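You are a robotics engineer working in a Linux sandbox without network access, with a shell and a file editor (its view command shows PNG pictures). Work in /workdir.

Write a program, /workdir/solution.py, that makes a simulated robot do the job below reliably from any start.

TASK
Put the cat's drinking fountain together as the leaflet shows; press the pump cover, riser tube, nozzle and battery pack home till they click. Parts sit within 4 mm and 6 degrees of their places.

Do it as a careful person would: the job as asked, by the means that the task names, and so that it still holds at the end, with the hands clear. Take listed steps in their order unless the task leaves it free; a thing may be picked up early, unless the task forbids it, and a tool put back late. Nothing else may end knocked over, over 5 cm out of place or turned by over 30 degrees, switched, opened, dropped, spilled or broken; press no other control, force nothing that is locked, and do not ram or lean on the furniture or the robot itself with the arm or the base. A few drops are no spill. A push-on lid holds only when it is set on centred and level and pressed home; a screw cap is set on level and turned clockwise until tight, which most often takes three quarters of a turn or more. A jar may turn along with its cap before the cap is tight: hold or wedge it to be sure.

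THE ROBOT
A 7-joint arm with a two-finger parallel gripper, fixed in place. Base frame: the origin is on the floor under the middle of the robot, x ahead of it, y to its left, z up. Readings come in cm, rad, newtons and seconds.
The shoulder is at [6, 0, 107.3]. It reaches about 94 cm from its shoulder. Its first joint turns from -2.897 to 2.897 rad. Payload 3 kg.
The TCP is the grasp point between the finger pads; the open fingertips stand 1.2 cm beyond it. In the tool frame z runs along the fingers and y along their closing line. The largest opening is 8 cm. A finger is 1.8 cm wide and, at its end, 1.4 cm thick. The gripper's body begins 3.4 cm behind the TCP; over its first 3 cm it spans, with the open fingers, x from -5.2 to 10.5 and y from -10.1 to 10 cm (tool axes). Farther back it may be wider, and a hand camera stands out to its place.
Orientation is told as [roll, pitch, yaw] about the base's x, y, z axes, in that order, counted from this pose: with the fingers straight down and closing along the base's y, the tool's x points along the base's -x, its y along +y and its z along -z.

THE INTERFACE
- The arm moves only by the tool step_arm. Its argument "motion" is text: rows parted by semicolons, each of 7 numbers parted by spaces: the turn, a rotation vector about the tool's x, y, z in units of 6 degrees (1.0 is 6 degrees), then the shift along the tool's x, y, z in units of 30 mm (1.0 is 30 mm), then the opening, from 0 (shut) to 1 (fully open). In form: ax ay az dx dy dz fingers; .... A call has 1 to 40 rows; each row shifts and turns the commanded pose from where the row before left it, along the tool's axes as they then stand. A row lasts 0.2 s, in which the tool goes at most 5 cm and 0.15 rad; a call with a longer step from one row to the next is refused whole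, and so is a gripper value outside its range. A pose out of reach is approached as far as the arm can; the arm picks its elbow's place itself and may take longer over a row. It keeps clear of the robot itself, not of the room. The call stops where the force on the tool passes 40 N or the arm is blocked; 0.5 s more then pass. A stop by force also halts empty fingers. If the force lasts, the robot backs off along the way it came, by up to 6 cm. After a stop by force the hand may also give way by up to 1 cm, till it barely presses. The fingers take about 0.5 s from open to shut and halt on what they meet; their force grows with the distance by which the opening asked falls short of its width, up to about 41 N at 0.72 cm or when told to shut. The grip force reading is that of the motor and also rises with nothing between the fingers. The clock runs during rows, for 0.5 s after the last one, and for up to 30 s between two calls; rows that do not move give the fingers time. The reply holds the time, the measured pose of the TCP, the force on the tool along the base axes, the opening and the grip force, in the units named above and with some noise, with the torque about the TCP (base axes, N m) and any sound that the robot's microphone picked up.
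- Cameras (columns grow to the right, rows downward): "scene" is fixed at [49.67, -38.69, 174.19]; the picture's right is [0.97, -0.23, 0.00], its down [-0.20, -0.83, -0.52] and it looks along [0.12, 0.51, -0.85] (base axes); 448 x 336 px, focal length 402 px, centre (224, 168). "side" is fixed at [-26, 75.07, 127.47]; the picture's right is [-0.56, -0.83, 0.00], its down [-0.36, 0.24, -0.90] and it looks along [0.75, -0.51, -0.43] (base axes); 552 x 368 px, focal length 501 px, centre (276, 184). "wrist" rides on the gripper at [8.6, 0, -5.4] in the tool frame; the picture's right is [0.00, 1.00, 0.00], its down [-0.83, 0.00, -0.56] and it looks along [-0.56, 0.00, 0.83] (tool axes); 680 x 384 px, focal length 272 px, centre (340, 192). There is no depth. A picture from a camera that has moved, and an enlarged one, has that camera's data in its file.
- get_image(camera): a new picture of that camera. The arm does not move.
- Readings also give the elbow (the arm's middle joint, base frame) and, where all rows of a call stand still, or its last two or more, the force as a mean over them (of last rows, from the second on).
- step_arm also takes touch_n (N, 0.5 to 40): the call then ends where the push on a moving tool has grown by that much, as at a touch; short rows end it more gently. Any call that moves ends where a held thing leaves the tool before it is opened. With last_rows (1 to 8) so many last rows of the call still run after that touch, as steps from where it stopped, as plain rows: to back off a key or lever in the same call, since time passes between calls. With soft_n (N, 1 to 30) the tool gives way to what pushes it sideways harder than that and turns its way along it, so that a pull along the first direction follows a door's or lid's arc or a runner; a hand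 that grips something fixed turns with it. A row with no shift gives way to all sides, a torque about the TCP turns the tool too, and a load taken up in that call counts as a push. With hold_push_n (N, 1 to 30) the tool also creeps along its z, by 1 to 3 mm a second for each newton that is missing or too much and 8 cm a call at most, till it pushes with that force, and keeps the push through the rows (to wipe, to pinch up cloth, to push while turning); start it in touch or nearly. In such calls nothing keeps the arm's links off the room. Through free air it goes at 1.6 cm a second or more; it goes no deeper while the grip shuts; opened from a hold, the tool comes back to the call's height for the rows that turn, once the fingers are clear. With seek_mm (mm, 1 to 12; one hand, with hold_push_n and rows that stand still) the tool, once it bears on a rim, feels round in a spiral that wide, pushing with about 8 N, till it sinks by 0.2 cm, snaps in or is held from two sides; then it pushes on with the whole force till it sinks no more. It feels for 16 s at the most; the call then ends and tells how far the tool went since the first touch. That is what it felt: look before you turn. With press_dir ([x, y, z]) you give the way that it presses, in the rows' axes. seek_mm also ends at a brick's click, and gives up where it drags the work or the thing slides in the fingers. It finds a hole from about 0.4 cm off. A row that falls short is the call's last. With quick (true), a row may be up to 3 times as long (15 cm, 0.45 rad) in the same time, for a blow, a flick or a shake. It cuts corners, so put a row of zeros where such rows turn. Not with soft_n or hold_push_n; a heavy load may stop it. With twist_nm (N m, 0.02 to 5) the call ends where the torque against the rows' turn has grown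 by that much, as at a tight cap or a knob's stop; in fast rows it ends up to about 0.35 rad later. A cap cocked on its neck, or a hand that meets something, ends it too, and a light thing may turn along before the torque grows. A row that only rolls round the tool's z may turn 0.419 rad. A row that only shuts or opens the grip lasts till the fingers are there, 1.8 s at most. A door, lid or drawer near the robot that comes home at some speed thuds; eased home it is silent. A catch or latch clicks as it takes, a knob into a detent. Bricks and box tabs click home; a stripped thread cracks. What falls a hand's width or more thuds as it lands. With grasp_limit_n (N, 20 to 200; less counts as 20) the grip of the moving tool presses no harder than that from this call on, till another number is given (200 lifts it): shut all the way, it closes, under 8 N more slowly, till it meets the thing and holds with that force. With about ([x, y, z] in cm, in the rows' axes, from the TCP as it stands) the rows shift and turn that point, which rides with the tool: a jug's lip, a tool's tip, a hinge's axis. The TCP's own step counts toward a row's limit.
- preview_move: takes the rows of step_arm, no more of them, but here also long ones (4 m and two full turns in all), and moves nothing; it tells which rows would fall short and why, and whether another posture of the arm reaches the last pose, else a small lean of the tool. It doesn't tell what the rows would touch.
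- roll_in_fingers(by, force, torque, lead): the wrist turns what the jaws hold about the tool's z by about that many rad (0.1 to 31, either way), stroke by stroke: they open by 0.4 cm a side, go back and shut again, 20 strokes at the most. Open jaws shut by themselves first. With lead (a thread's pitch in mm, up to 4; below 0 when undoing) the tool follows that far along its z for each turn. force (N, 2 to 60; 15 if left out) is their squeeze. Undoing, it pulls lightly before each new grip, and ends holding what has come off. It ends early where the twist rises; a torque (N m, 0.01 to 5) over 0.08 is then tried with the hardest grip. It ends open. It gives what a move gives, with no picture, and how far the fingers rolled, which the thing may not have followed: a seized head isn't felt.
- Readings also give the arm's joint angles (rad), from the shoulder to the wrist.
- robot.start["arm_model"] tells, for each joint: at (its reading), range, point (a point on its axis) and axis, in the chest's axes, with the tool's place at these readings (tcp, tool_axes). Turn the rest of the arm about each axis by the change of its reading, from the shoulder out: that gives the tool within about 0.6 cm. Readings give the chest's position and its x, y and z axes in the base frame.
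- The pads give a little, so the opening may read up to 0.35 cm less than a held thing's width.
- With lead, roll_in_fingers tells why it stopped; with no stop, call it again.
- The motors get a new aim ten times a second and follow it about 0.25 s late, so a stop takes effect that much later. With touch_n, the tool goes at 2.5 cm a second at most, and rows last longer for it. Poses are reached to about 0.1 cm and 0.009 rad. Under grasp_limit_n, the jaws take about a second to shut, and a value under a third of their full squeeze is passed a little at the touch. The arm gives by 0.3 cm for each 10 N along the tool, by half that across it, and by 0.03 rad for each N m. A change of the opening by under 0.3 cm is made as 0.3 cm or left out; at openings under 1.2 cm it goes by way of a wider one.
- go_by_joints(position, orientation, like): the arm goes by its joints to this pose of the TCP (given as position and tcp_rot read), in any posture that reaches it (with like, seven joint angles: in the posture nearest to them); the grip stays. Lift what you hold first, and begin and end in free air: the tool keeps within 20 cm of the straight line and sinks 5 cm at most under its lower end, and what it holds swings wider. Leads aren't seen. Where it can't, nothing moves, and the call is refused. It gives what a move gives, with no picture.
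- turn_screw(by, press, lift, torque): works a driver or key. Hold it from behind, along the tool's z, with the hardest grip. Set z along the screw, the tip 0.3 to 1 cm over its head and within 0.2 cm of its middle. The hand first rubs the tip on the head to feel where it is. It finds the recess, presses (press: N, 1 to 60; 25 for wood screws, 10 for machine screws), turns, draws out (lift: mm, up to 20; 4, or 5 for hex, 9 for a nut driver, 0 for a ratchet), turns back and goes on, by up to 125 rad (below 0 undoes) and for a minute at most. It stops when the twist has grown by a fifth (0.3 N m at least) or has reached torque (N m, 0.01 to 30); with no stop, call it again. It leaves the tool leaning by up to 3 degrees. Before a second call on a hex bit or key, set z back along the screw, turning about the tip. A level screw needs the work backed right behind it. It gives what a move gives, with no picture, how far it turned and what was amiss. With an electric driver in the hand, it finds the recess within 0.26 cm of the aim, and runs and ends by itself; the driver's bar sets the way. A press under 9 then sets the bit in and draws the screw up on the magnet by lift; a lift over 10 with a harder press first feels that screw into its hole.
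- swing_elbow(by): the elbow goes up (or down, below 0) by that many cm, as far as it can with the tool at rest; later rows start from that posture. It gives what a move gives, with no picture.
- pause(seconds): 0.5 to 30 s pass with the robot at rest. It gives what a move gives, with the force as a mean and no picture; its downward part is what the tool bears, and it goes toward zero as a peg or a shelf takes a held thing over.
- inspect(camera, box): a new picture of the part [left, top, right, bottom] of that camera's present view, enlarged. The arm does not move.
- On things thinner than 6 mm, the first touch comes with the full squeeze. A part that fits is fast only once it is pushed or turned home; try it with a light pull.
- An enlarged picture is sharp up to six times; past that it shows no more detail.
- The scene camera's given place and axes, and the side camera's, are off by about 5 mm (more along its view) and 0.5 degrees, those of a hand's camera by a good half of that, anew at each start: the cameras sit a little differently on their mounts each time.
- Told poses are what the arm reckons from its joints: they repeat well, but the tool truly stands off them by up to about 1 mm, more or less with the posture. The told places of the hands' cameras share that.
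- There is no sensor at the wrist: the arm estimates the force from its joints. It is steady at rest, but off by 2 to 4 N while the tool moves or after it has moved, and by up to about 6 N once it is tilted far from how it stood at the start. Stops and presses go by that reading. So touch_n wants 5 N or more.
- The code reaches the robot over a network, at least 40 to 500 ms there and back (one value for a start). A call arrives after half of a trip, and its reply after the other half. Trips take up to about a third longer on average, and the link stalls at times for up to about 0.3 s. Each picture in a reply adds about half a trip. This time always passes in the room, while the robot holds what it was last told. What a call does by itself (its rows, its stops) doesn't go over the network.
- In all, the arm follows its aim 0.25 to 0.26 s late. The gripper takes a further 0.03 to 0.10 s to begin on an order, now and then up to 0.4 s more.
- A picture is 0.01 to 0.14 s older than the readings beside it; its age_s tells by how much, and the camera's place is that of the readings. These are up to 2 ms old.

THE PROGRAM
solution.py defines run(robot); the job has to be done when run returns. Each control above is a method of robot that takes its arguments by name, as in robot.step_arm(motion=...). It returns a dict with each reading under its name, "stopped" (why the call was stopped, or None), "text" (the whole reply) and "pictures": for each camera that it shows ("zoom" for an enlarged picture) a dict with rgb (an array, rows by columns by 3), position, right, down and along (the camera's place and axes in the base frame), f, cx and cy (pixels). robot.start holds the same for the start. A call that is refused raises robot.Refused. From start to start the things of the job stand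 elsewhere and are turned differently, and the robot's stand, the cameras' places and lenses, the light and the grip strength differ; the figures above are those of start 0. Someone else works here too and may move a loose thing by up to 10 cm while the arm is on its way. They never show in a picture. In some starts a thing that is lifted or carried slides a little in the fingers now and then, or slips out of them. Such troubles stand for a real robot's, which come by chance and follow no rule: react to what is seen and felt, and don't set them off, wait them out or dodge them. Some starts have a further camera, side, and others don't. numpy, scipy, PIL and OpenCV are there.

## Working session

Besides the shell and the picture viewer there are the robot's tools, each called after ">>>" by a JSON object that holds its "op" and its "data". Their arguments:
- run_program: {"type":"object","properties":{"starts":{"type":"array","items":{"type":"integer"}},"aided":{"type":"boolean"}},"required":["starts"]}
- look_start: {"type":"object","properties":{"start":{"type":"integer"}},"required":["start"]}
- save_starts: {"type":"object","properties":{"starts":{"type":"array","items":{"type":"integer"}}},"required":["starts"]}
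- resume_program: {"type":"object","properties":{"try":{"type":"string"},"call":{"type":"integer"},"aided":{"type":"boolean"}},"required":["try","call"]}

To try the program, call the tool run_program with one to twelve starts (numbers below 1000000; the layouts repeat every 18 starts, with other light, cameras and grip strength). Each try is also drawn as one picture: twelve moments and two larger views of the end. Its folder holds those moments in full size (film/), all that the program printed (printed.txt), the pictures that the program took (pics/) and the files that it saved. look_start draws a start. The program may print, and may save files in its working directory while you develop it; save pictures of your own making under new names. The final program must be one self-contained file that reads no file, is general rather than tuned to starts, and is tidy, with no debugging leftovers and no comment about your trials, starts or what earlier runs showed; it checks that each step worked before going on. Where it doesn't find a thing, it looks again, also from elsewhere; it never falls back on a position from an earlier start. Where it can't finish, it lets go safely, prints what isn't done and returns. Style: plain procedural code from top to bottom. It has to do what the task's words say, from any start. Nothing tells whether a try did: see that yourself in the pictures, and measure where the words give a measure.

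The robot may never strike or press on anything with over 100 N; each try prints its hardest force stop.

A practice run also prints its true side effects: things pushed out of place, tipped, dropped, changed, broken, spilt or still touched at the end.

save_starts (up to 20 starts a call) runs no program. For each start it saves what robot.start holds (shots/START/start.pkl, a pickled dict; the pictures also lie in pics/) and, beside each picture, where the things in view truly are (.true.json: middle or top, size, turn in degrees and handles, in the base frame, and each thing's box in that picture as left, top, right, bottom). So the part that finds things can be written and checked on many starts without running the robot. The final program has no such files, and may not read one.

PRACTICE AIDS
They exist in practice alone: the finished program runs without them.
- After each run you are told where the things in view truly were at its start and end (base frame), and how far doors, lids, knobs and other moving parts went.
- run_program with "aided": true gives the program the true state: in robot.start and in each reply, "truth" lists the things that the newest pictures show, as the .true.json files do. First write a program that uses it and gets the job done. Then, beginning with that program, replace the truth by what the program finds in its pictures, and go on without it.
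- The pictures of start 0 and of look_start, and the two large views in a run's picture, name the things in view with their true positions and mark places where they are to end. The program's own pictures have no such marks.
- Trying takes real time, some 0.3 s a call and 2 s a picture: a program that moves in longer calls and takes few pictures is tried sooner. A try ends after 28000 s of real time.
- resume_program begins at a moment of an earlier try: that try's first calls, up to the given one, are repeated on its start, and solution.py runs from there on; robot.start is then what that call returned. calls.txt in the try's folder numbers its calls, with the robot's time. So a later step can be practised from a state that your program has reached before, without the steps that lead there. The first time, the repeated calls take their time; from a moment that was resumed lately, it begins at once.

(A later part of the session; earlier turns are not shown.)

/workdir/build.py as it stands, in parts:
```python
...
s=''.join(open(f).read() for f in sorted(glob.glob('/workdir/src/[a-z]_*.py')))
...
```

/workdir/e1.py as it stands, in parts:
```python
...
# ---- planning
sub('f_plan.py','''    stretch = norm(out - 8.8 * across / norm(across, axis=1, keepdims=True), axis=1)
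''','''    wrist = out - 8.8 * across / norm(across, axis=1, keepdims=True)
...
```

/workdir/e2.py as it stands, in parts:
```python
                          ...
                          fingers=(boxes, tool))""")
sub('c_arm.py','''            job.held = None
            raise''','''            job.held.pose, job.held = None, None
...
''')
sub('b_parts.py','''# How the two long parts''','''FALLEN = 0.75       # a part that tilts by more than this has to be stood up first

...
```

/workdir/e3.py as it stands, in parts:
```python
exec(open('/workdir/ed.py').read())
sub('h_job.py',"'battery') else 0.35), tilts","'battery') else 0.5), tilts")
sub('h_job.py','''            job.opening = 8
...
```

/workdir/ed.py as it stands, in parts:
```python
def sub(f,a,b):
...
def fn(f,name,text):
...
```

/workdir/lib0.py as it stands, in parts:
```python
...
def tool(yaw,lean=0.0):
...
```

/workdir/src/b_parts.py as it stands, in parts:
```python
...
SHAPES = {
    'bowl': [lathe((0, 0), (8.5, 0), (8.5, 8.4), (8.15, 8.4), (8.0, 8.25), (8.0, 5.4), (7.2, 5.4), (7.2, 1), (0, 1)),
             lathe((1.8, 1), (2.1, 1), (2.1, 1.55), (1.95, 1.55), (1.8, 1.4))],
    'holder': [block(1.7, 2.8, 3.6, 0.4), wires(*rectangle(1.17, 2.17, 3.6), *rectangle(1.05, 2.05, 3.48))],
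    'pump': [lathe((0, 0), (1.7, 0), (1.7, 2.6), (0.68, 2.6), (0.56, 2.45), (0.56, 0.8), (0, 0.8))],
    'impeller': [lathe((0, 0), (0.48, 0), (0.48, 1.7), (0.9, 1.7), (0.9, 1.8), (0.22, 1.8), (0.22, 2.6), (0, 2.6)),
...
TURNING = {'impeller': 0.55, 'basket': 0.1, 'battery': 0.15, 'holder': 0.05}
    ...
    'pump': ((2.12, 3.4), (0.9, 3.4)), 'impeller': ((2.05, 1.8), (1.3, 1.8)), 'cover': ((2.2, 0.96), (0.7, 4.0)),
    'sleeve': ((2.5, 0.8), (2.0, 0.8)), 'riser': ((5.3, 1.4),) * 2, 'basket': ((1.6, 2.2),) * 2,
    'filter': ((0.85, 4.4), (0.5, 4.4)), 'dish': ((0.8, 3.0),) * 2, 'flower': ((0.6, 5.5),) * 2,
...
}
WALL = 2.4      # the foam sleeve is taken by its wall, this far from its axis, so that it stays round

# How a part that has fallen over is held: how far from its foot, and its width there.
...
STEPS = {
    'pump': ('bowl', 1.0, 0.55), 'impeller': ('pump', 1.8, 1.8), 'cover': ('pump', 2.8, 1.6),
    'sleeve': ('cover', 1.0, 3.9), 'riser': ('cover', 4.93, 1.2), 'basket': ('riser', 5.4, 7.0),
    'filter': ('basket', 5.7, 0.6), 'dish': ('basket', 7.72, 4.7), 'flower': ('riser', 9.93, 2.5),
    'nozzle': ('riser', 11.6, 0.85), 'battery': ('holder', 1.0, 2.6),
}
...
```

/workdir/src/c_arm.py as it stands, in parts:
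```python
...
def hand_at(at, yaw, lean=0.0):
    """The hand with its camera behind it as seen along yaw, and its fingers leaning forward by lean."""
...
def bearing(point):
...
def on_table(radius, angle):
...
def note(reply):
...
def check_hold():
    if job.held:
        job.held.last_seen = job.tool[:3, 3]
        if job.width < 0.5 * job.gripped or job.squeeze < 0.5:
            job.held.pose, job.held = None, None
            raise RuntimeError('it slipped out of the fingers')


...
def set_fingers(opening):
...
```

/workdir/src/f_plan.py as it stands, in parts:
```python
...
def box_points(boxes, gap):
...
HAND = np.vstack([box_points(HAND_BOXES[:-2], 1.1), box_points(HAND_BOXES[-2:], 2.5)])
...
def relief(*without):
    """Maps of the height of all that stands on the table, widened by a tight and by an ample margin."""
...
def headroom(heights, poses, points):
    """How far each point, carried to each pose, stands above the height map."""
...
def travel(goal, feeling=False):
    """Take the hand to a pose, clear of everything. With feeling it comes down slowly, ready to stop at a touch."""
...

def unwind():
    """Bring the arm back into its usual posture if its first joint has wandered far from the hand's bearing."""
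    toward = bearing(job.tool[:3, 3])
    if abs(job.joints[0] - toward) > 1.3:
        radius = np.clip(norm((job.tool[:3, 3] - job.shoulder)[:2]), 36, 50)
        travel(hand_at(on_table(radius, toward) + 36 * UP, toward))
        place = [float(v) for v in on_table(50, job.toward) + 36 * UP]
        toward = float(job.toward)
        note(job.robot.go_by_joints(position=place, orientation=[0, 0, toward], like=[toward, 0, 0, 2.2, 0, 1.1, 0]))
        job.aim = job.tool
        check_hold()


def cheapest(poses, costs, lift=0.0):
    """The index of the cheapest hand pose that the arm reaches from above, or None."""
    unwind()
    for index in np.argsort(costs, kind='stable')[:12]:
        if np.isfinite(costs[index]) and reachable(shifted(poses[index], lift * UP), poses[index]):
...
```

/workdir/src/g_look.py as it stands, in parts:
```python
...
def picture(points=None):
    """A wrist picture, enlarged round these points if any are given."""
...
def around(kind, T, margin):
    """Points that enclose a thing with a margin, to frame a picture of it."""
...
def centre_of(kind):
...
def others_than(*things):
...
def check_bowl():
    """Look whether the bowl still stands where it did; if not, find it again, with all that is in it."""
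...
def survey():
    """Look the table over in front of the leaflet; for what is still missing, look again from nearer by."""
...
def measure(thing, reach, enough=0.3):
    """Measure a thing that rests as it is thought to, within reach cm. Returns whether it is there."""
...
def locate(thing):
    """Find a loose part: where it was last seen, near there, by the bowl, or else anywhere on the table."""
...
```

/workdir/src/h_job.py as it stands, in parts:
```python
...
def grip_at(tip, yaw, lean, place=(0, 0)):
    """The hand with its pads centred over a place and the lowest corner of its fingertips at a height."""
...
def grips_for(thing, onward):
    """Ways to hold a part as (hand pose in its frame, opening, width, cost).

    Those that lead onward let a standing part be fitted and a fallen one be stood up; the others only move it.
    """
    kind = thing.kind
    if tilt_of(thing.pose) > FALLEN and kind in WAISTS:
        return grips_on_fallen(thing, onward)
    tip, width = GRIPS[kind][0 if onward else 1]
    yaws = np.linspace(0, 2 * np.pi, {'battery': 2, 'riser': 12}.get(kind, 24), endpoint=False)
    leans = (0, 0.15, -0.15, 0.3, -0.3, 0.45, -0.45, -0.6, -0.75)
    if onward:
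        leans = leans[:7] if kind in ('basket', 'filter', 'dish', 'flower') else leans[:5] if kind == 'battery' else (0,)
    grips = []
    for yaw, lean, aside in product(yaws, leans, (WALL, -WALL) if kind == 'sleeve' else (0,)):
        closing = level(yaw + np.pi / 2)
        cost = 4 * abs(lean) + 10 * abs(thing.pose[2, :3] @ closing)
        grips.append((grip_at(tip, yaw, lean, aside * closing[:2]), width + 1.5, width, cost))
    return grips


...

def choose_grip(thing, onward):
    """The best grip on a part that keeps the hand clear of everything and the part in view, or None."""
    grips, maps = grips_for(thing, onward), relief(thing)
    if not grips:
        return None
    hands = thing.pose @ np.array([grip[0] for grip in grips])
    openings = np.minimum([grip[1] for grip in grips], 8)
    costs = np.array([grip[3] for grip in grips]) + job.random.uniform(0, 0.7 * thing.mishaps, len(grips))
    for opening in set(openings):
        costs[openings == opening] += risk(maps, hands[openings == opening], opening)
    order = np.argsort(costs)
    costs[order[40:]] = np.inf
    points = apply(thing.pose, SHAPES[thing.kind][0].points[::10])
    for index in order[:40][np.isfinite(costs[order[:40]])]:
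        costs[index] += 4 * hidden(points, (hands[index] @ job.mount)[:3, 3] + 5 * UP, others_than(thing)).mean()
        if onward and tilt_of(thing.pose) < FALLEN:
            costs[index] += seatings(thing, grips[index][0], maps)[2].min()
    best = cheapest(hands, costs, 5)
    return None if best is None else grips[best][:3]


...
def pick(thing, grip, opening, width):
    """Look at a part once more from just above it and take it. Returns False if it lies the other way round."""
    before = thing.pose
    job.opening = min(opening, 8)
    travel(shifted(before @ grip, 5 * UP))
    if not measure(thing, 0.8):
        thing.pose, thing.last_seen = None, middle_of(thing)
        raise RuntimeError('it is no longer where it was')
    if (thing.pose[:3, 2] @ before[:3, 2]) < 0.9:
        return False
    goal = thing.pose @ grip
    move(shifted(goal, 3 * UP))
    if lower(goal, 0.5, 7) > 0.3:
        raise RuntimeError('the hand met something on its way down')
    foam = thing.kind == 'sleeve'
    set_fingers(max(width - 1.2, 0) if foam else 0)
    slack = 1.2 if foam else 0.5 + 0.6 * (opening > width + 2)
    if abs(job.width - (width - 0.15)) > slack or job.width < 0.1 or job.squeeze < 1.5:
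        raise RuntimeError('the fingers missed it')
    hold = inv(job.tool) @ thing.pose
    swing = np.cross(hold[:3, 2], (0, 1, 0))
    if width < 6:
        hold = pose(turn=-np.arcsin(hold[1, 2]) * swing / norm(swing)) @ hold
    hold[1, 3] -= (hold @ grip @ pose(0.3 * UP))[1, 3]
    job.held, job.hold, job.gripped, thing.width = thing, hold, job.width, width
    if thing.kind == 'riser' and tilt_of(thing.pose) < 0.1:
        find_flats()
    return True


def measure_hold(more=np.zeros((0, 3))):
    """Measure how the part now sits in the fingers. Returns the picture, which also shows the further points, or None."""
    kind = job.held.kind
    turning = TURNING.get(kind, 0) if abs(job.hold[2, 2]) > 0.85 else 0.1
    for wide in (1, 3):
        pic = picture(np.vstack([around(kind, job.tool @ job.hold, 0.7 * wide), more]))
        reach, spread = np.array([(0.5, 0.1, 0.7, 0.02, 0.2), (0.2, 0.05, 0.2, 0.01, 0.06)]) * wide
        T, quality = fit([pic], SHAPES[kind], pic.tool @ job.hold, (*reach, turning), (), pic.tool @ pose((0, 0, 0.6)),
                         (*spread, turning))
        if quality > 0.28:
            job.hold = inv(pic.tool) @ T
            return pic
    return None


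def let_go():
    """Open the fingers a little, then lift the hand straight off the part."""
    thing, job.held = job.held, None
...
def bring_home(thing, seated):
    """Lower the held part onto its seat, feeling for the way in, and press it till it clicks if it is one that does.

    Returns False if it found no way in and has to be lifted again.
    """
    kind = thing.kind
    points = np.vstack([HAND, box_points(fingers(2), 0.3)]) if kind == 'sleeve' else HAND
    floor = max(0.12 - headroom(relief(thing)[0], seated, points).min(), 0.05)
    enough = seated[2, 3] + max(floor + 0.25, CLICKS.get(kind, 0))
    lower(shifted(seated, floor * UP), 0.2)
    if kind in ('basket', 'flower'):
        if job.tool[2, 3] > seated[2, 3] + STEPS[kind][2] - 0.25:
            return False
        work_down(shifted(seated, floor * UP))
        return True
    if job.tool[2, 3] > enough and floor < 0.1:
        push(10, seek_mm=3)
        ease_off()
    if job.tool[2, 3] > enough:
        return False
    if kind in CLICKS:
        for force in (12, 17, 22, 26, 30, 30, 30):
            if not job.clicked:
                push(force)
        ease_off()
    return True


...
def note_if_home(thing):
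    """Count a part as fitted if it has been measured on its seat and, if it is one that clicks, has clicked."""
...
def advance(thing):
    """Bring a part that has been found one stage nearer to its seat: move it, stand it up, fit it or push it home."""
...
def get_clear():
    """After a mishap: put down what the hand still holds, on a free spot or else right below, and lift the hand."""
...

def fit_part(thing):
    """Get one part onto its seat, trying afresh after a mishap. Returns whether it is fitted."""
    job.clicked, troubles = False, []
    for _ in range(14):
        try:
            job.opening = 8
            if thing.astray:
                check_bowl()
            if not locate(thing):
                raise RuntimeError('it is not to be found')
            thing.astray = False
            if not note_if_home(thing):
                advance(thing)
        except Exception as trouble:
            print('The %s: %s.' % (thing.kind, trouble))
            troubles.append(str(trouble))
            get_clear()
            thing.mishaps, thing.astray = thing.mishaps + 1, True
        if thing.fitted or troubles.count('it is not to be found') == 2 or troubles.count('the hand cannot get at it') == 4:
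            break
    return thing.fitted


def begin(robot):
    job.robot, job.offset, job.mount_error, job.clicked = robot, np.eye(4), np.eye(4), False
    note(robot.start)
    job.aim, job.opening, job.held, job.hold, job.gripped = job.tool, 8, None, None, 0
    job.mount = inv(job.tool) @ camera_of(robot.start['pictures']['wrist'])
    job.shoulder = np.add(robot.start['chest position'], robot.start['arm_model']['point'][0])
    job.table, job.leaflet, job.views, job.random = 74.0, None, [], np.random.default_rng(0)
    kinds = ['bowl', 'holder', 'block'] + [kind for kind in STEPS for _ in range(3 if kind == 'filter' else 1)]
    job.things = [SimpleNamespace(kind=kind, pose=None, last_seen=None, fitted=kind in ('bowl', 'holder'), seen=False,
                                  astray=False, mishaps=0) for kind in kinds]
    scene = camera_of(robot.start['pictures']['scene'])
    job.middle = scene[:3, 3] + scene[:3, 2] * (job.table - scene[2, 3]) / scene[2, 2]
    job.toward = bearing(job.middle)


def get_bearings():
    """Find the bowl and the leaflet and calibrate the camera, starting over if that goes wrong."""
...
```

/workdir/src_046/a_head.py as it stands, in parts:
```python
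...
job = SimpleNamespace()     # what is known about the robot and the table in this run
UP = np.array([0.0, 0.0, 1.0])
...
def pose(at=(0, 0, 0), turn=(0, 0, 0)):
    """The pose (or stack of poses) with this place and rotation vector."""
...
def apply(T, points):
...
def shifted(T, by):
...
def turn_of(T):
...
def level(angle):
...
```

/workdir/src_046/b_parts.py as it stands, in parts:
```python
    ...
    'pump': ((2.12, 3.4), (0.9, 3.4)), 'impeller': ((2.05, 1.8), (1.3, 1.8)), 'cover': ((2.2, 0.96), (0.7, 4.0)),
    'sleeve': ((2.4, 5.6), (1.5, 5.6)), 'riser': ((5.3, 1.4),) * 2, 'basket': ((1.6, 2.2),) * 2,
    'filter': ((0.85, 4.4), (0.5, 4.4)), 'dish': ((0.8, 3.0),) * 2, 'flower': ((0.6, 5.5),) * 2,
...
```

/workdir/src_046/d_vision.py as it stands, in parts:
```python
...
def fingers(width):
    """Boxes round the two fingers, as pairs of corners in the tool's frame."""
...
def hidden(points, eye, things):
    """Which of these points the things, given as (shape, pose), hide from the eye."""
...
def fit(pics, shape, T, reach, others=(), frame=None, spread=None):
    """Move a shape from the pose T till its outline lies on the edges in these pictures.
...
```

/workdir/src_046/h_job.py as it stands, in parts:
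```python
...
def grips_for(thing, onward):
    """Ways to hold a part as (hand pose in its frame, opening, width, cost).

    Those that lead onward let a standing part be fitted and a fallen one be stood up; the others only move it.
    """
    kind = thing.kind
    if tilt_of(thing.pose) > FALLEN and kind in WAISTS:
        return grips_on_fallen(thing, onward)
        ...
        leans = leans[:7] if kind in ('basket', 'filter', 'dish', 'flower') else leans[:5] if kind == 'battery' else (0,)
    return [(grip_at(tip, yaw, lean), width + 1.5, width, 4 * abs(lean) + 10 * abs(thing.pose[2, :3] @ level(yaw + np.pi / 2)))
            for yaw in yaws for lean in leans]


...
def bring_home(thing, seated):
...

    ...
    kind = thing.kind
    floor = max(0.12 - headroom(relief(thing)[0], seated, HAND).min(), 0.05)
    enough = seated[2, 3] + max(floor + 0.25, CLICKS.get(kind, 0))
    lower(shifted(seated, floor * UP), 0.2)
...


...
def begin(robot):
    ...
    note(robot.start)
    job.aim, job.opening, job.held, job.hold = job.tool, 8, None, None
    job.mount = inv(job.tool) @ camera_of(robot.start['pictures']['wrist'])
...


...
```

```bash
cd /workdir && python3 - <<'E'
exec(open('ed.py').read())
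sub('b_parts.py',"'sleeve': ((2.5, 0.8), (2.0, 0.8))","'sleeve': ((2.4, 5.6), (1.5, 5.6))")
sub('b_parts.py',"WALL = 2.4      # the foam sleeve is taken by its wall, this far from its axis, so that it stays round\n","FOAM_OPENING = 4.8      # the sleeve is held lightly, so that it stays nearly round\n")
sub('h_job.py','''    grips = []
    for yaw, lean, aside in product(yaws, leans, (WALL, -WALL) if kind == 'sleeve' else (0,)):
        closing = level(yaw + np.pi / 2)
        cost = 4 * abs(lean) + 10 * abs(thing.pose[2, :3] @ closing)
        grips.append((grip_at(tip, yaw, lean, aside * closing[:2]), width + 1.5, width, cost))
    return grips
''','''    return [(grip_at(tip, yaw, lean), width + 1.5, width, 4 * abs(lean) + 10 * abs(thing.pose[2, :3] @ level(yaw + np.pi / 2)))
            for yaw, lean in product(yaws, leans)]
''')
sub('h_job.py','''    foam = thing.kind == 'sleeve'
    set_fingers(max(width - 1.2, 0) if foam else 0)
    slack = 1.2 if foam else 0.5 + 0.6 * (opening > width + 2)
    if abs(job.width - (width - 0.15)) > slack or job.width < 0.1 or job.squeeze < 1.5:
''','''    set_fingers(FOAM_OPENING if thing.kind == 'sleeve' else 0)
    slack = 1.1 if thing.kind == 'sleeve' or opening > width + 2 else 0.5
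    if abs(job.width - (width - 0.15)) > slack or job.squeeze < 0.7:
''')
sub('h_job.py',"hold[1, 3] -= (hold @ grip @ pose(0.3 * UP))[1, 3]","hold[1, 3] -= apply(hold, centre_of(thing.kind)[None])[0, 1]")
sub('h_job.py','''    points = np.vstack([HAND, box_points(fingers(2), 0.3)]) if kind == 'sleeve' else HAND
    floor = max(0.12 - headroom(relief(thing)[0], seated, points).min(), 0.05)
''','''    floor = max(0.12 - headroom(relief(thing)[0], seated, HAND).min(), 0.05)
''')
fn('h_job.py','measure_hold','''
def measure_hold(more=np.zeros((0, 3))):
    """Measure how the part now sits in the fingers. Returns the picture, which also shows the further points, or None."""
    kind = job.held.kind
    turning = TURNING.get(kind, 0) if abs(job.hold[2, 2]) > 0.85 else 0.1
    squash = np.diag([1, job.width / job.held.width if kind == 'sleeve' else 1, 1, 1])
    for wide in (1, 3):
        pic = picture(np.vstack([around(kind, job.tool @ job.hold, 0.7 * wide), more]))
        reach, spread = np.array([(0.5, 0.1, 0.7, 0.02, 0.2), (0.2, 0.05, 0.2, 0.01, 0.06)]) * wide
        T, quality = fit([pic], SHAPES[kind], pic.tool @ squash @ job.hold, (*reach, turning), (),
                         pic.tool @ pose((0, 0, 0.6)), (*spread, turning))
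        if quality > 0.28:
            hold = inv(pic.tool @ squash) @ T
            job.hold = pose(hold[:3, 3], turn_of(hold))
            return pic
    return None
''')
sub('c_arm.py',"if job.width < 0.5 * job.gripped or job.squeeze < 0.5:","if job.width < 0.5 * job.held.width or job.squeeze < 0.5:")
sub('h_job.py',"job.held, job.hold, job.gripped, thing.width = thing, hold, job.width, width","job.held, job.hold, thing.width = thing, hold, width")
sub('h_job.py',"job.aim, job.opening, job.held, job.hold, job.gripped = job.tool, 8, None, None, 0","job.aim, job.opening, job.held, job.hold = job.tool, 8, None, None")
E
python3 lg.py 53.1 58 100 "fit|!|grip|>" | cut -c1-150 | head -30; python3 lg.py 53.9 95 135 | cut -c1-150 | head -40; python3 lg.py 53.14 680 690 | cut -c1-200
```

```text
59 >check_seated pump
61 fit#17 pump q0.81 d [-0.12 -0.06 0 ] [-0.2 -0.1 0 ] ERR [-0.13 -0.05 0.02] tilt 0.3/0
61 fit#17 pump q0.81 d [-0.01 0.01 0 ] [0 0 -0.] ERR [-0.13 -0.05 0.02] tilt 0.0/0
61 >confirm impeller
66 fit#19 impeller q0.60 d [0.02 0.69 0 ] [ 0 0 -17.7] ERR [-0.13 -0.01 0.02] tilt 0.0/0
66 >advance impeller
67 grip True ([13.47 64.19 77.27 0.0 0.0 -0.0 1.64] (3.3 1.8))
67 >pick impeller
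70 fit#20 impeller q0.00 d [0 0 0.] [ 0 0 0.] ERR [-0.13 -0.01 0.02] tilt 0.0/0
70 ! it is no longer where it was
70 ! it is no longer where it was
70 >get_clear
72 >check_bowl
75 fit#21 bowl q0.65 d [-0.06 -0.11 0 ] [0 0 0.] ERR [-0.12 -0.11 0.02] tilt 0.0/0
75 >hunt impeller
84 >colour_peaks impeller
84 >examine impeller
93 >pose_in impeller
93 fit#27 impeller q0.51 d [ 0.09 -0.04 -0.06] [ 0 0.1 -17.9] ERR [-0.06 0.0 -0.04] tilt 0.1/0
93 >advance impeller
94 grip True ([13.54 64.21 77.27 0.0 0.0 -0.0 1.64] (3.3 1.8))
94 >pick impeller
97 fit#28 impeller q0.00 d [0 0 0.] [0 0 0.] ERR [-0.06 0.01 0.02] tilt 0.0/0
97 ! it is no longer where it was
97 ! it is no longer where it was
97 >get_clear
99 >check_bowl
96 step 12 [42.79 -5.75 86.46] [0.0 0.002 -0.155] F [-0.1 -1.1 1.2] w 8.0 0.2 Q 1.0 -0.2 -1.3 2.8 -0.5 0.4 0.3
99 step 14 [45.4 -8.97 86.44] [0.002 -0.002 1.548] F [-0.2 0.6 1.3] w 8.0 0.0 Q 1.3 -0.5 -1.7 2.7 -0.9 0.6 -1.2
100 >pose_in impeller
100 fit#26 impeller q0.46 d [-0.16 0.01 0.03] [ 0 0.2 35.6] ERR [0.07 0.01 0.02] tilt 0.2/0
100 >advance impeller
101 step 14 [45.44 -8.84 109.98] [-0.004 -0.002 -0.23] F [-1.1 0.9 -0.5] w 8.0 0.1 Q 0.6 -0.6 -0.7 2.4 -0.4 1.2 0.4
102 go_by_joints [50.08 -23.67 110.0] [-0.004 0.0 -0.494] None Q [-0.463 -0.162 -0.028 2.178 -0.009 1.126 0.009]
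103 grip True ([45.36 -6.19 77.24 -0.0 -0.0 0.0 -0.01] (3.3 1.8))
103 >pick impeller
104 step 8 [45.32 -6.01 85.64] [0.0 -0.002 -0.164] F [-0.7 0.0 1.1] w 3.33 0.1 Q -0.3 0.0 0.1 2.7 -0.0 0.4 0.0
105 step 1 [45.32 -6.04 82.28] [0.004 -0.004 -0.164] F [-0.5 -0.3 0.9] w 3.33 0.0 Q -0.3 0.1 0.1 2.7 -0.0 0.3 0.0
106 fit#27 impeller q0.48 d [0.01 0.01 0 ] [0 0 0.2] ERR [0.08 0.02 -0.01] tilt 0.0/0
107 step 1 [45.31 -6.05 80.22] [0.004 -0.004 -0.164] F [0.4 1.0 1.4] w 3.33 0.0 Q -0.3 0.2 0.1 2.7 -0.1 0.2 0.1
108 step 6 T{7} [45.35 -6.1 77.24] [0.003 -0.002 -0.155] F [-0.4 1.0 2.7] w 3.33 0.0 Q -0.2 0.3 0.1 2.7 -0.1 0.1 0.1
109 step 1 [45.35 -6.12 77.23] [0.003 -0.002 -0.155] F [0.0 1.2 2.3] w 1.63 29.9 Q -0.2 0.3 0.1 2.7 -0.1 0.1 0.1
110 step 3 [45.37 -6.07 79.75] [0.003 -0.002 -0.155] F [-1.0 0.7 0.4] w 1.63 30.0 Q -0.3 0.2 0.1 2.7 -0.1 0.2 0.1
110 >insert impeller
112 step 2 [45.34 -6.08 87.65] [0.002 0.0 -0.155] F [0.1 -0.6 1.0] w 1.63 30.3 Q -0.3 -0.0 0.1 2.7 0.0 0.5 -0.0
113 step 6 [59.1 -25.17 87.59] [0.002 0.002 -0.566] F [-0.1 -0.3 2.8] w 1.63 29.8 Q -0.4 0.4 0.0 2.1 0.0 0.7 0.1
114 step 11 T{8} [59.02 -25.08 82.31] [0.0 0.002 -0.564] F [-0.9 0.1 1.2] w 1.63 30.0 Q -0.4 0.5 0.0 2.1 0.0 0.6 0.1
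115 fit#28 impeller q0.55 d [-0.02 -0.02 -0.05] [ 0.3 -1.3 -0.6] ERR [0.05 -0.1 0.02] tilt 1.1/1
115 fit#28 pump q0.74 d [ 0.03 -0.02 0 ] [0 0 -0.] ERR [0.04 -0.06 -0.01] tilt 0.0/0
116 step 1 [59.12 -25.08 81.53] [0.005 0.021 -0.574] F [-0.6 0.0 1.3] w 1.63 30.2 Q -0.4 0.5 0.0 2.1 0.0 0.6 0.1
117 fit#29 impeller q0.59 d [-0.01 -0.01 0.01] [0.2 0.1 0.3] ERR [0.03 -0.05 0.0] tilt 0.3/1
117 fit#29 pump q0.79 d [-0.02 0.04 0 ] [ 0 0 -0.] ERR [0.02 -0.02 -0.01] tilt 0.0/0
118 step 1 [59.05 -25.13 81.52] [0.003 0.021 -0.573] F [-1.7 -0.1 1.9] w 1.63 29.6 Q -0.4 0.5 0.0 2.1 0.0 0.6 0.1
119 fit#30 impeller q0.57 d [0 0 0.] [0 0 0.1] ERR [0.06 -0.1 0.0] tilt 0.3/1
119 fit#30 pump q0.78 d [ 0.02 -0.01 0 ] [ 0 0 -0.] ERR [0.03 -0.03 -0.01] tilt 0.0/0
120 step 1 [59.02 -25.11 81.64] [0.011 0.016 -0.573] F [-0.5 0.5 1.4] w 1.63 30.3 Q -0.5 0.5 0.0 2.1 0.0 0.6 0.1
120 >bring_home impeller
121 step 12 T{6} [59.07 -25.04 79.18] [0.011 0.016 -0.573] F [0.1 0.4 0.9] w 1.63 30.4 Q -0.5 0.6 0.0 2.1 0.0 0.5 0.1
122 step 1 [59.07 -25.04 79.19] [0.011 0.016 -0.573] F [0.1 0.4 1.0] w 2.93 0.0 Q -0.5 0.6 0.0 2.1 0.0 0.5 0.1
123 step 3 [59.0 -25.02 81.69] [0.011 0.016 -0.573] F [-1.0 0.0 0.8] w 2.93 0.0 Q -0.4 0.5 0.0 2.1 0.0 0.6 0.1
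124 step 2 [59.03 -25.06 85.65] [0.011 0.016 -0.573] F [-0.4 -0.4 1.4] w 2.93 0.2 Q -0.4 0.4 0.0 2.1 0.0 0.6 0.1
124 >check_seated impeller
125 step 1 [59.03 -25.07 85.65] [0.011 0.016 -0.573] F [-0.5 -0.4 1.6] w 7.94 0.1 Q -0.4 0.4 0.0 2.1 0.0 0.6 0.1
126 fit#31 impeller q0.56 d [0.02 0.12 0.08] [-0.8 -1.4 -0.3] ERR [0.02 0.01 0.07] tilt 1.6/0
126 fit#31 impeller q0.48 d [-0.02 0.01 0 ] [0 0 -0.2] ERR [0.03 -0.0 -0.01] tilt 0.0/0
126 >confirm cover
128 step 1 [59.04 -25.05 85.81] [0.011 0.016 -0.573] F [-1.5 -1.0 1.5] w 7.94 0.1 Q -0.4 0.4 0.0 2.1 0.0 0.7 0.1
680 step 4 [-5.57 59.44 85.55] [-0.033 -0.484 1.812] F [0.9 -1.2 1.1] w 2.79 0.0 Q 2.2 0.7 -0.7 1.9 -2.0 -0.5 2.1
681 step 3 [-5.58 59.44 85.76] [-0.033 -0.484 1.812] F [-0.2 -0.6 0.1] w 2.79 0.1 Q 2.2 0.7 -0.7 1.9 -2.0 -0.5 2.1
682 step 3 [-5.57 59.45 85.85] [-0.033 -0.484 1.812] F [-0.6 -0.9 0.3] w 2.79 0.1 Q 2.2 0.7 -0.7 1.9 -2.0 -0.5 2.1
683 step 3 [-5.57 59.45 85.83] [-0.033 -0.484 1.812] F [-0.6 -1.0 0.2] w 2.79 0.0 Q 2.2 0.7 -0.7 1.9 -2.0 -0.5 2.1
684 step 3 [-5.57 59.45 85.84] [-0.033 -0.484 1.812] F [-0.6 -1.0 0.3] w 2.79 0.0 Q 2.2 0.7 -0.7 1.9 -2.0 -0.5 2.1
685 step 2 [-5.57 59.45 85.84] [-0.033 -0.484 1.812] F [-0.6 -1.0 0.2] w 2.79 0.0 Q 2.2 0.7 -0.7 1.9 -2.0 -0.5 2.1
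686 step 2 [-5.57 59.45 85.84] [-0.033 -0.484 1.812] F [-0.6 -1.0 0.1] w 2.79 0.0 Q 2.2 0.7 -0.7 1.9 -2.0 -0.5 2.1
687 step 2 [-5.57 59.45 85.84] [-0.033 -0.484 1.812] F [-0.5 -1.0 0.2] w 2.79 0.0 Q 2.2 0.7 -0.7 1.9 -2.0 -0.5 2.1
```

```bash
cd /workdir && python3 lg.py 53.9 58 94 "fit|!|grip|>|go_by|STOP" | cut -c1-150 | head -30;  python3 lg.py 53.9 128 175 "fit|!|grip|>|go_by|STOP| w [0-7]" | cut -c1-150 | head -24; python3 lg.py 53.14 655 680 | cut -c1-150 | tail -16; python3 pv.py 53.1:19,20 -c 2; grep -c go_by runs/053*/log.txt
```

```text
61 >check_seated pump
63 fit#17 pump q0.82 d [-0.07 0.02 0.01] [-0.1 0.1 0 ] ERR [0.01 -0.04 -0.0] tilt 0.2/0
63 fit#17 pump q0.81 d [0.01 0 0 ] [0 0 0.] ERR [0.01 -0.04 -0.01] tilt 0.0/0
63 >confirm impeller
68 fit#19 impeller q0.61 d [ 0.04 -0.13 0 ] [ 0 0 -9.6] ERR [0.04 -0.08 -0.01] tilt 0.0/0
68 >advance impeller
68 grip True None
69 grip False ([29.33 0.63 76.66 -0.02 0.3 0.0 0.07] (3.3 1.8))
69 >pick impeller
71 fit#20 impeller q0.51 d [0.05 0.05 0 ] [0 0 0.1] ERR [0.09 -0.02 -0.01] tilt 0.0/0
77 fit#21 impeller q0.51 d [-0.17 0.02 0.11] [-0.4 0.5 -0.6] ERR [0.2 0.04 -0.14] tilt 1.0/0
77 >put_down
81 fit#22 impeller q0.47 d [-0.02 0.01 0.02] [-0.1 0 -0.3] ERR [0.27 -0.09 -0.19] tilt 0.1/1
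86 >check_bowl
90 fit#23 bowl q0.71 d [-0.16 -0.01 0 ] [0 0 0.] ERR [-0.08 -0.07 -0.01] tilt 0.0/0
90 >examine impeller
128 step 1 [59.04 -25.05 85.81] [0.011 0.016 -0.573] F [-1.5 -1.0 1.5] w 7.94 0.1 Q -0.4 0.4 0.0 2.1 0.0 0.7 0.1
129 step 5 [44.8 -14.38 94.75] [0.001 0.448 -0.356] F [-0.1 -0.2 2.3] w 7.94 0.0 Q -0.4 0.0 0.0 2.3 0.0 1.2 0.0
131 fit#33 cover q0.63 d [ 0.17 -0.12 0 ] [0 0 0.] ERR [-0.03 -0.12 0.04] tilt 0.0/0
131 >advance cover
132 grip True ([43.87 -14.12 77.39 0.0 -0.0 0.0 0.1] (2.46 0.96))
132 >pick cover
133 step 4 [43.84 -14.09 82.43] [0.0 0.0 -0.26] F [-0.2 -0.1 1.6] w 2.49 0.2 Q -0.4 0.1 0.0 2.7 -0.0 0.3 -0.1
134 fit#34 cover q0.50 d [ 0.05 0.08 0 ] [0 0 0.] ERR [0.02 -0.05 0.04] tilt 0.0/0
135 step 1 [43.81 -13.98 80.32] [0.0 0.0 -0.258] F [-0.5 -0.6 1.0] w 2.49 0.0 Q -0.4 0.2 0.0 2.7 -0.0 0.2 -0.1
136 step 6 T{7} [43.84 -13.98 77.36] [0.0 -0.002 -0.258] F [-0.1 -0.2 1.5] w 2.49 0.1 Q -0.4 0.3 0.0 2.7 -0.0 0.1 -0.1
137 step 1 [43.83 -13.98 77.37] [0.0 -0.002 -0.258] F [0.0 -0.1 1.6] w 0.0 23.5 Q -0.4 0.3 0.0 2.7 -0.0 0.1 -0.1
137 ! the fingers missed it
137 ! the fingers missed it
137 >get_clear
138 step 1 [43.83 -13.98 77.37] [0.0 -0.002 -0.258] F [-0.1 -0.1 1.5] w 1.01 0.2 Q -0.4 0.3 0.0 2.7 -0.0 0.1 -0.1
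139 step 4 [43.82 -14.0 82.34] [0.0 -0.002 -0.26] F [-1.6 -0.4 1.7] w 1.01 0.1 Q -0.4 0.1 0.0 2.7 -0.0 0.3 -0.1
139 >check_bowl
141 step 1 [43.8 -14.02 85.88] [0.0 0.0 -0.258] F [0.7 0.2 1.0] w 7.98 0.1 Q -0.4 0.0 0.0 2.7 -0.0 0.4 -0.1
142 step 8 [58.89 -25.12 107.16] [0.002 0.452 -0.443] F [-1.6 -0.6 1.3] w 7.98 0.0 Q -0.5 0.4 0.0 1.4 -0.0 1.7 0.0
143 fit#35 bowl q0.72 d [-0.15 -0.03 0 ] [0 0 0.] ERR [-0.07 -0.09 -0.01] tilt 0.0/0
143 >examine cover
145 step 12 [44.95 -10.74 87.9] [-0.002 0.001 -1.86] F [-0.5 0.1 1.0] w 7.98 0.1 Q -0.3 -0.0 0.1 2.7 0.0 0.5 1.6
148 step 12 [40.73 -12.76 87.88] [0.002 0.0 -0.349] F [-0.8 -0.2 1.7] w 7.98 0.0 Q -0.3 -0.1 -0.1 2.8 -0.0 0.4 0.0
151 step 14 [43.07 -17.42 87.87] [0.003 -0.002 1.346] F [-0.7 -0.9 0.7] w 7.98 0.1 Q -0.2 -0.0 -0.3 2.7 -0.0 0.5 -1.8
665 step 4 [19.83 57.09 89.02] [0.002 -0.002 1.234] F [0.7 0.0 -0.3] w 0.39 31.5 Q 0.8 0.4 0.6 2.1 -0.3 0.7 0.3
665 >put_down
667 step 7 [-5.79 59.79 88.01] [-0.004 -0.005 1.8] F [-0.2 0.5 -0.3] w 0.39 31.0 Q 1.1 0.6 0.7 2.0 -0.5 0.8 0.3
668 step 15 T{8} [-5.74 59.89 80.65] [-0.002 -0.005 1.798] F [2.8 -0.1 3.6] w 0.39 30.7 Q 1.2 0.7 0.6 1.9 -0.6 0.7 0.4
669 fit#155 sleeve q0.09 d [ 0.36 0.05 -0.73] [-0.5 14.9 0 ] ERR [-0.07 0.15 0.63] tilt 14.8/0
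670 fit#156 sleeve q0.32 d [ 0.99 0.16 -0.91] [-1.5 28.3 0 ] ERR [-0.08 -0.12 0.67] tilt 28.3/0
671 step 6 T{6} [-5.78 59.51 78.58] [-0.026 -0.454 1.81] F [-0.4 1.0 0.0] w 0.4 30.7 STOP 6: touch
672 step 2 T{6} [-5.56 59.47 78.37] [-0.021 -0.477 1.805] F [1.6 -0.4 -0.2] w 0.4 31.0 STOP 2: touch
673 step 1 T{6} [-5.73 59.35 78.29] [-0.028 -0.49 1.81] F [0.9 0.7 2.2] w 0.39 31.4 STOP 1: touch
674 step 11 T{6} [-5.54 59.33 78.31] [-0.024 -0.478 1.808] F [0.2 0.7 0.8] w 0.39 30.5 STOP 3: touch
675 step 11 T{6} [-5.52 59.37 78.3] [-0.024 -0.478 1.807] F [2.1 0.5 3.9] w 0.39 30.9 STOP 2: touch
676 step 1 [-5.6 59.46 78.24] [-0.024 -0.478 1.807] F [1.9 0.3 0.2] w 1.79 0.0 Q 1.8 0.7 -0.2 1.9 -1.7 -0.2 1.6
677 step 3 [-5.6 59.41 80.76] [-0.023 -0.48 1.806] F [0.6 0.1 -0.1] w 1.79 0.1 Q 2.1 0.7 -0.5 1.9 -1.7 -0.4 1.8
678 step 2 [-5.6 59.38 84.78] [-0.022 -0.478 1.806] F [-0.8 1.4 0.3] w 1.79 0.1 Q 2.2 0.7 -0.7 1.9 -1.9 -0.4 2.0
679 step 1 [-5.61 59.37 84.77] [-0.033 -0.482 1.812] F [-0.9 0.9 0.1] w 2.79 0.1 Q 2.2 0.7 -0.7 1.9 -1.9 -0.4 2.0
680 step 4 [-5.57 59.44 85.55] [-0.033 -0.484 1.812] F [0.9 -1.2 1.1] w 2.79 0.0 Q 2.2 0.7 -0.7 1.9 -2.0 -0.5 2.1
runs/053_start0/log.txt:0
runs/053_start1/log.txt:0
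runs/053_start12/log.txt:1
runs/053_start14/log.txt:0
runs/053_start15/log.txt:0
runs/053_start17/log.txt:0
runs/053_start8/log.txt:0
runs/053_start9/log.txt:8
```

View /workdir/v.png

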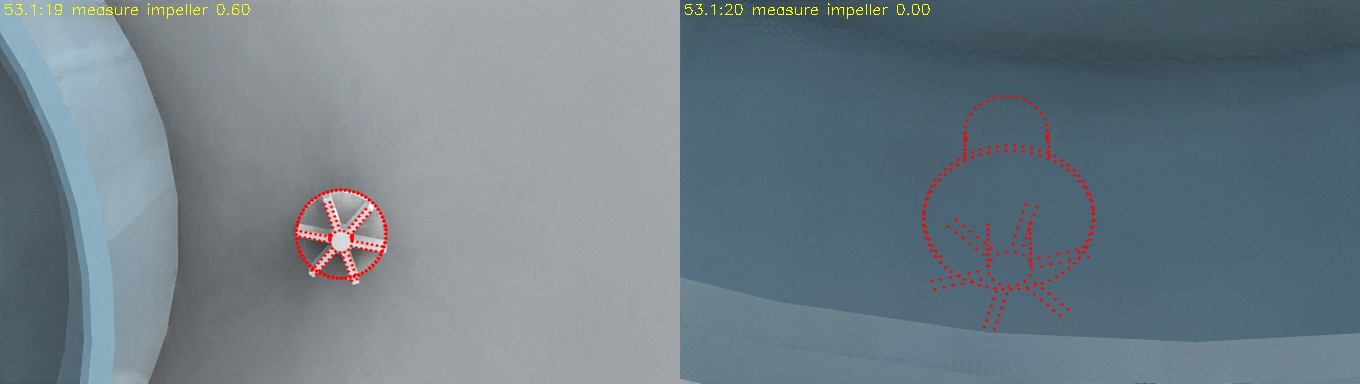

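```bash
cd /workdir && python3 - <<'E'
exec(open('ed.py').read())
sub('h_job.py','''    if not measure(thing, 0.8):
''','''    if out_of_sight(thing, job.tool) < 0.5 and not measure(thing, 0.8):
''')
sub('h_job.py','''    points = apply(thing.pose, SHAPES[thing.kind][0].points[::10])
    for index in order[:40][np.isfinite(costs[order[:40]])]:
        costs[index] += 4 * hidden(points, (hands[index] @ job.mount)[:3, 3] + 5 * UP, others_than(thing)).mean()
''','''    for index in order[:40][np.isfinite(costs[order[:40]])]:
        costs[index] += 4 * out_of_sight(thing, shifted(hands[index], 5 * UP))
''')
sub('h_job.py','''def choose_grip(thing, onward):''','''def out_of_sight(thing, hand):
    """The share of a part that other things hide from the camera of a hand at this pose."""
    points = apply(thing.pose, SHAPES[thing.kind][0].points[::10])
    return hidden(points, (hand @ job.mount)[:3, 3], others_than(thing)).mean()


def choose_grip(thing, onward):''')
fn('f_plan.py','unwind','''
def unwind():
    """Bring the arm back into its usual posture if its shoulder or its wrist has wound far round."""
    toward = bearing(job.tool[:3, 3])
    if abs(job.joints[0] - toward) < 1.3 and abs(job.joints[4]) < 1.6:
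        return
    radius = np.clip(norm((job.tool[:3, 3] - job.shoulder)[:2]), 36, 50)
    try:
        travel(hand_at(on_table(radius, toward) + 36 * UP, toward))
    except RuntimeError as trouble:
        if 'did not get there' not in str(trouble) or job.tool[2, 3] < job.table + 10:
            raise
    place, toward = [float(v) for v in on_table(50, job.toward) + 36 * UP], float(job.toward)
    note(job.robot.go_by_joints(position=place, orientation=[0, 0, toward], like=[toward, 0, 0, 2.2, 0, 1.1, 0]))
    job.aim = job.tool
    check_hold()
''')
fn('h_job.py','fit_part','''
def fit_part(thing):
    """Get one part onto its seat, trying afresh after a mishap. Returns whether it is fitted."""
    job.clicked, troubles = False, ['']
    while not thing.fitted and len(troubles) < 15:
        try:
            job.opening = 8
            if troubles[-1]:
                check_bowl()
            if not locate(thing):
                raise RuntimeError('it is not to be found')
            thing.astray = False
            if not note_if_home(thing):
                advance(thing)
            troubles.append('')
        except Exception as trouble:
            print('The %s: %s.' % (thing.kind, trouble))
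            troubles.append(str(trouble))
            get_clear()
            thing.mishaps, thing.astray = thing.mishaps + 1, True
        if troubles.count('it is not to be found') == 2 or troubles.count('the hand cannot get at it') == 4:
            break
    return thing.fitted
''')
E
cat > x_upto.py <<'E'
def run(robot):
    begin(robot);get_bearings();survey()
    for thing in [t for t in job.things if t.kind in STEPS][:6]:
        if not fit_part(thing): break
E
python3 build.py x_upto.py
```

```text
1722 lines
```

>>> {"op": "run_program", "data": {"starts": [1,13], "aided": true}}

```text
start 1: the program ran to its end; ended at 332 s after 277 calls; force stops 1, the hardest at 40 N; side effects: none; picture: runs/055_start1/film.png
truly, at the start (base frame, cm): cat fountain bowl middle [25.4, 61.2, 78.2], turned -92.0 degrees; fountain pump middle [4.1, 63.9, 75.3], turned 159.0 degrees; impeller middle [13.6, 64.2, 75.3], turned 102.0 degrees; foam sleeve middle [13.4, 40.5, 75.7], turned 58.0 degrees; filter basket middle [-10.1, 73.5, 75.7], turned -7.0 degrees; carbon filter middle [46.1, 43.5, 74.8], turned -28.0 degrees; carbon filter middle [64.3, 49.1, 74.8], turned 43.0 degrees; carbon filter middle [41.6, 63.6, 74.8], turned 139.0 degrees; steel drinking dish middle [57.3, 68.3, 75.1], turned 9.0 degrees; flower spout middle [30.5, 42.9, 74.8], turned -140.0 degrees; pump cover middle [-6.8, 52.7, 75.6], turned 87.0 degrees; riser tube middle [8.4, 50.8, 74.9], turned 109.0 degrees; nozzle middle [40.9, 69.9, 74.8], turned -53.0 degrees; battery pack middle [55.1, 45.7, 75.0], turned -45.0 degrees
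truly, at the end (base frame, cm): cat fountain bowl middle [25.4, 61.2, 78.2], turned -92.0 degrees; fountain pump middle [25.5, 63.0, 76.3], turned 144.0 degrees; impeller middle [25.5, 63.0, 77.1], turned 17.0 degrees; foam sleeve middle [25.5, 62.9, 76.7], turned 56.0 degrees; filter basket middle [25.6, 63.0, 81.1], turned -93.0 degrees; carbon filter middle [46.1, 43.5, 74.8], turned -28.0 degrees; carbon filter middle [64.3, 49.1, 74.8], turned 43.0 degrees; carbon filter middle [41.6, 63.6, 74.8], turned 139.0 degrees; steel drinking dish middle [57.3, 68.3, 75.1], turned 9.0 degrees; flower spout middle [30.5, 42.9, 74.8], turned -140.0 degrees; pump cover middle [25.5, 63.0, 78.4], turned 74.0 degrees; riser tube middle [25.5, 63.0, 82.7], turned 3.0 degrees; nozzle middle [40.9, 69.9, 74.8], turned -53.0 degrees; battery pack middle [55.1, 45.7, 75.0], turned -45.0 degrees; fountain leaflet middle [25.7, 91.9, 87.3], turned 3.0 degrees; small drying block middle [-0.5, 47.8, 74.8], turned 0.0 degrees
calls 277 pics 54 cpu 26 t 332.2

start 13: the program ran to its end; ended at 311 s after 248 calls; force stops 2, the hardest at 40 N; side effects: none; picture: runs/055_start13/film.png
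truly, at the start (base frame, cm): cat fountain bowl middle [43.4, 17.7, 78.2], turned 41.0 degrees; fountain pump middle [54.0, 29.9, 75.3], turned 109.0 degrees; impeller middle [36.9, 33.8, 75.3], turned 157.0 degrees; foam sleeve middle [22.9, 39.6, 75.7], turned 170.0 degrees; filter basket middle [34.1, 51.7, 75.7], turned 14.0 degrees; carbon filter middle [78.5, -10.8, 74.8], turned -19.0 degrees; carbon filter middle [60.5, -7.2, 74.8], turned -117.0 degrees; carbon filter middle [69.1, -9.5, 74.8], turned 27.0 degrees; steel drinking dish middle [88.7, 5.0, 75.1], turned -77.0 degrees; flower spout middle [65.4, 27.5, 74.8], turned 5.0 degrees; pump cover middle [62.3, 39.5, 75.6], turned 130.0 degrees; riser tube middle [51.4, 43.4, 74.9], turned -86.0 degrees; nozzle middle [74.2, 14.1, 74.8], turned 135.0 degrees; battery pack middle [52.6, 5.0, 75.0], turned 33.0 degrees; small drying block middle [29.9, 30.6, 74.8], turned -45.0 degrees
truly, at the end (base frame, cm): cat fountain bowl middle [43.4, 17.7, 78.2], turned 41.0 degrees; fountain pump middle [42.1, 16.5, 76.3], turned 135.0 degrees; impeller middle [42.1, 16.6, 77.1], turned 116.0 degrees; foam sleeve middle [42.1, 16.5, 76.7], turned 120.0 degrees; filter basket middle [42.1, 16.5, 81.1], turned -79.0 degrees; carbon filter middle [78.5, -10.8, 74.8], turned -19.0 degrees; carbon filter middle [60.5, -7.2, 74.8], turned -117.0 degrees; carbon filter middle [69.1, -9.5, 74.8], turned 27.0 degrees; steel drinking dish middle [88.7, 5.0, 75.1], turned -77.0 degrees; flower spout middle [65.4, 27.5, 74.8], turned 5.0 degrees; pump cover middle [42.1, 16.5, 78.4], turned 126.0 degrees; riser tube middle [42.1, 16.5, 82.7], turned 6.0 degrees; battery pack middle [52.6, 5.0, 75.0], turned 33.0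 degrees; small drying block middle [29.9, 30.6, 74.8], turned -45.0 degrees
The sleeve: the fingers missed it.
calls 248 pics 55 cpu 26 t 310.5
```

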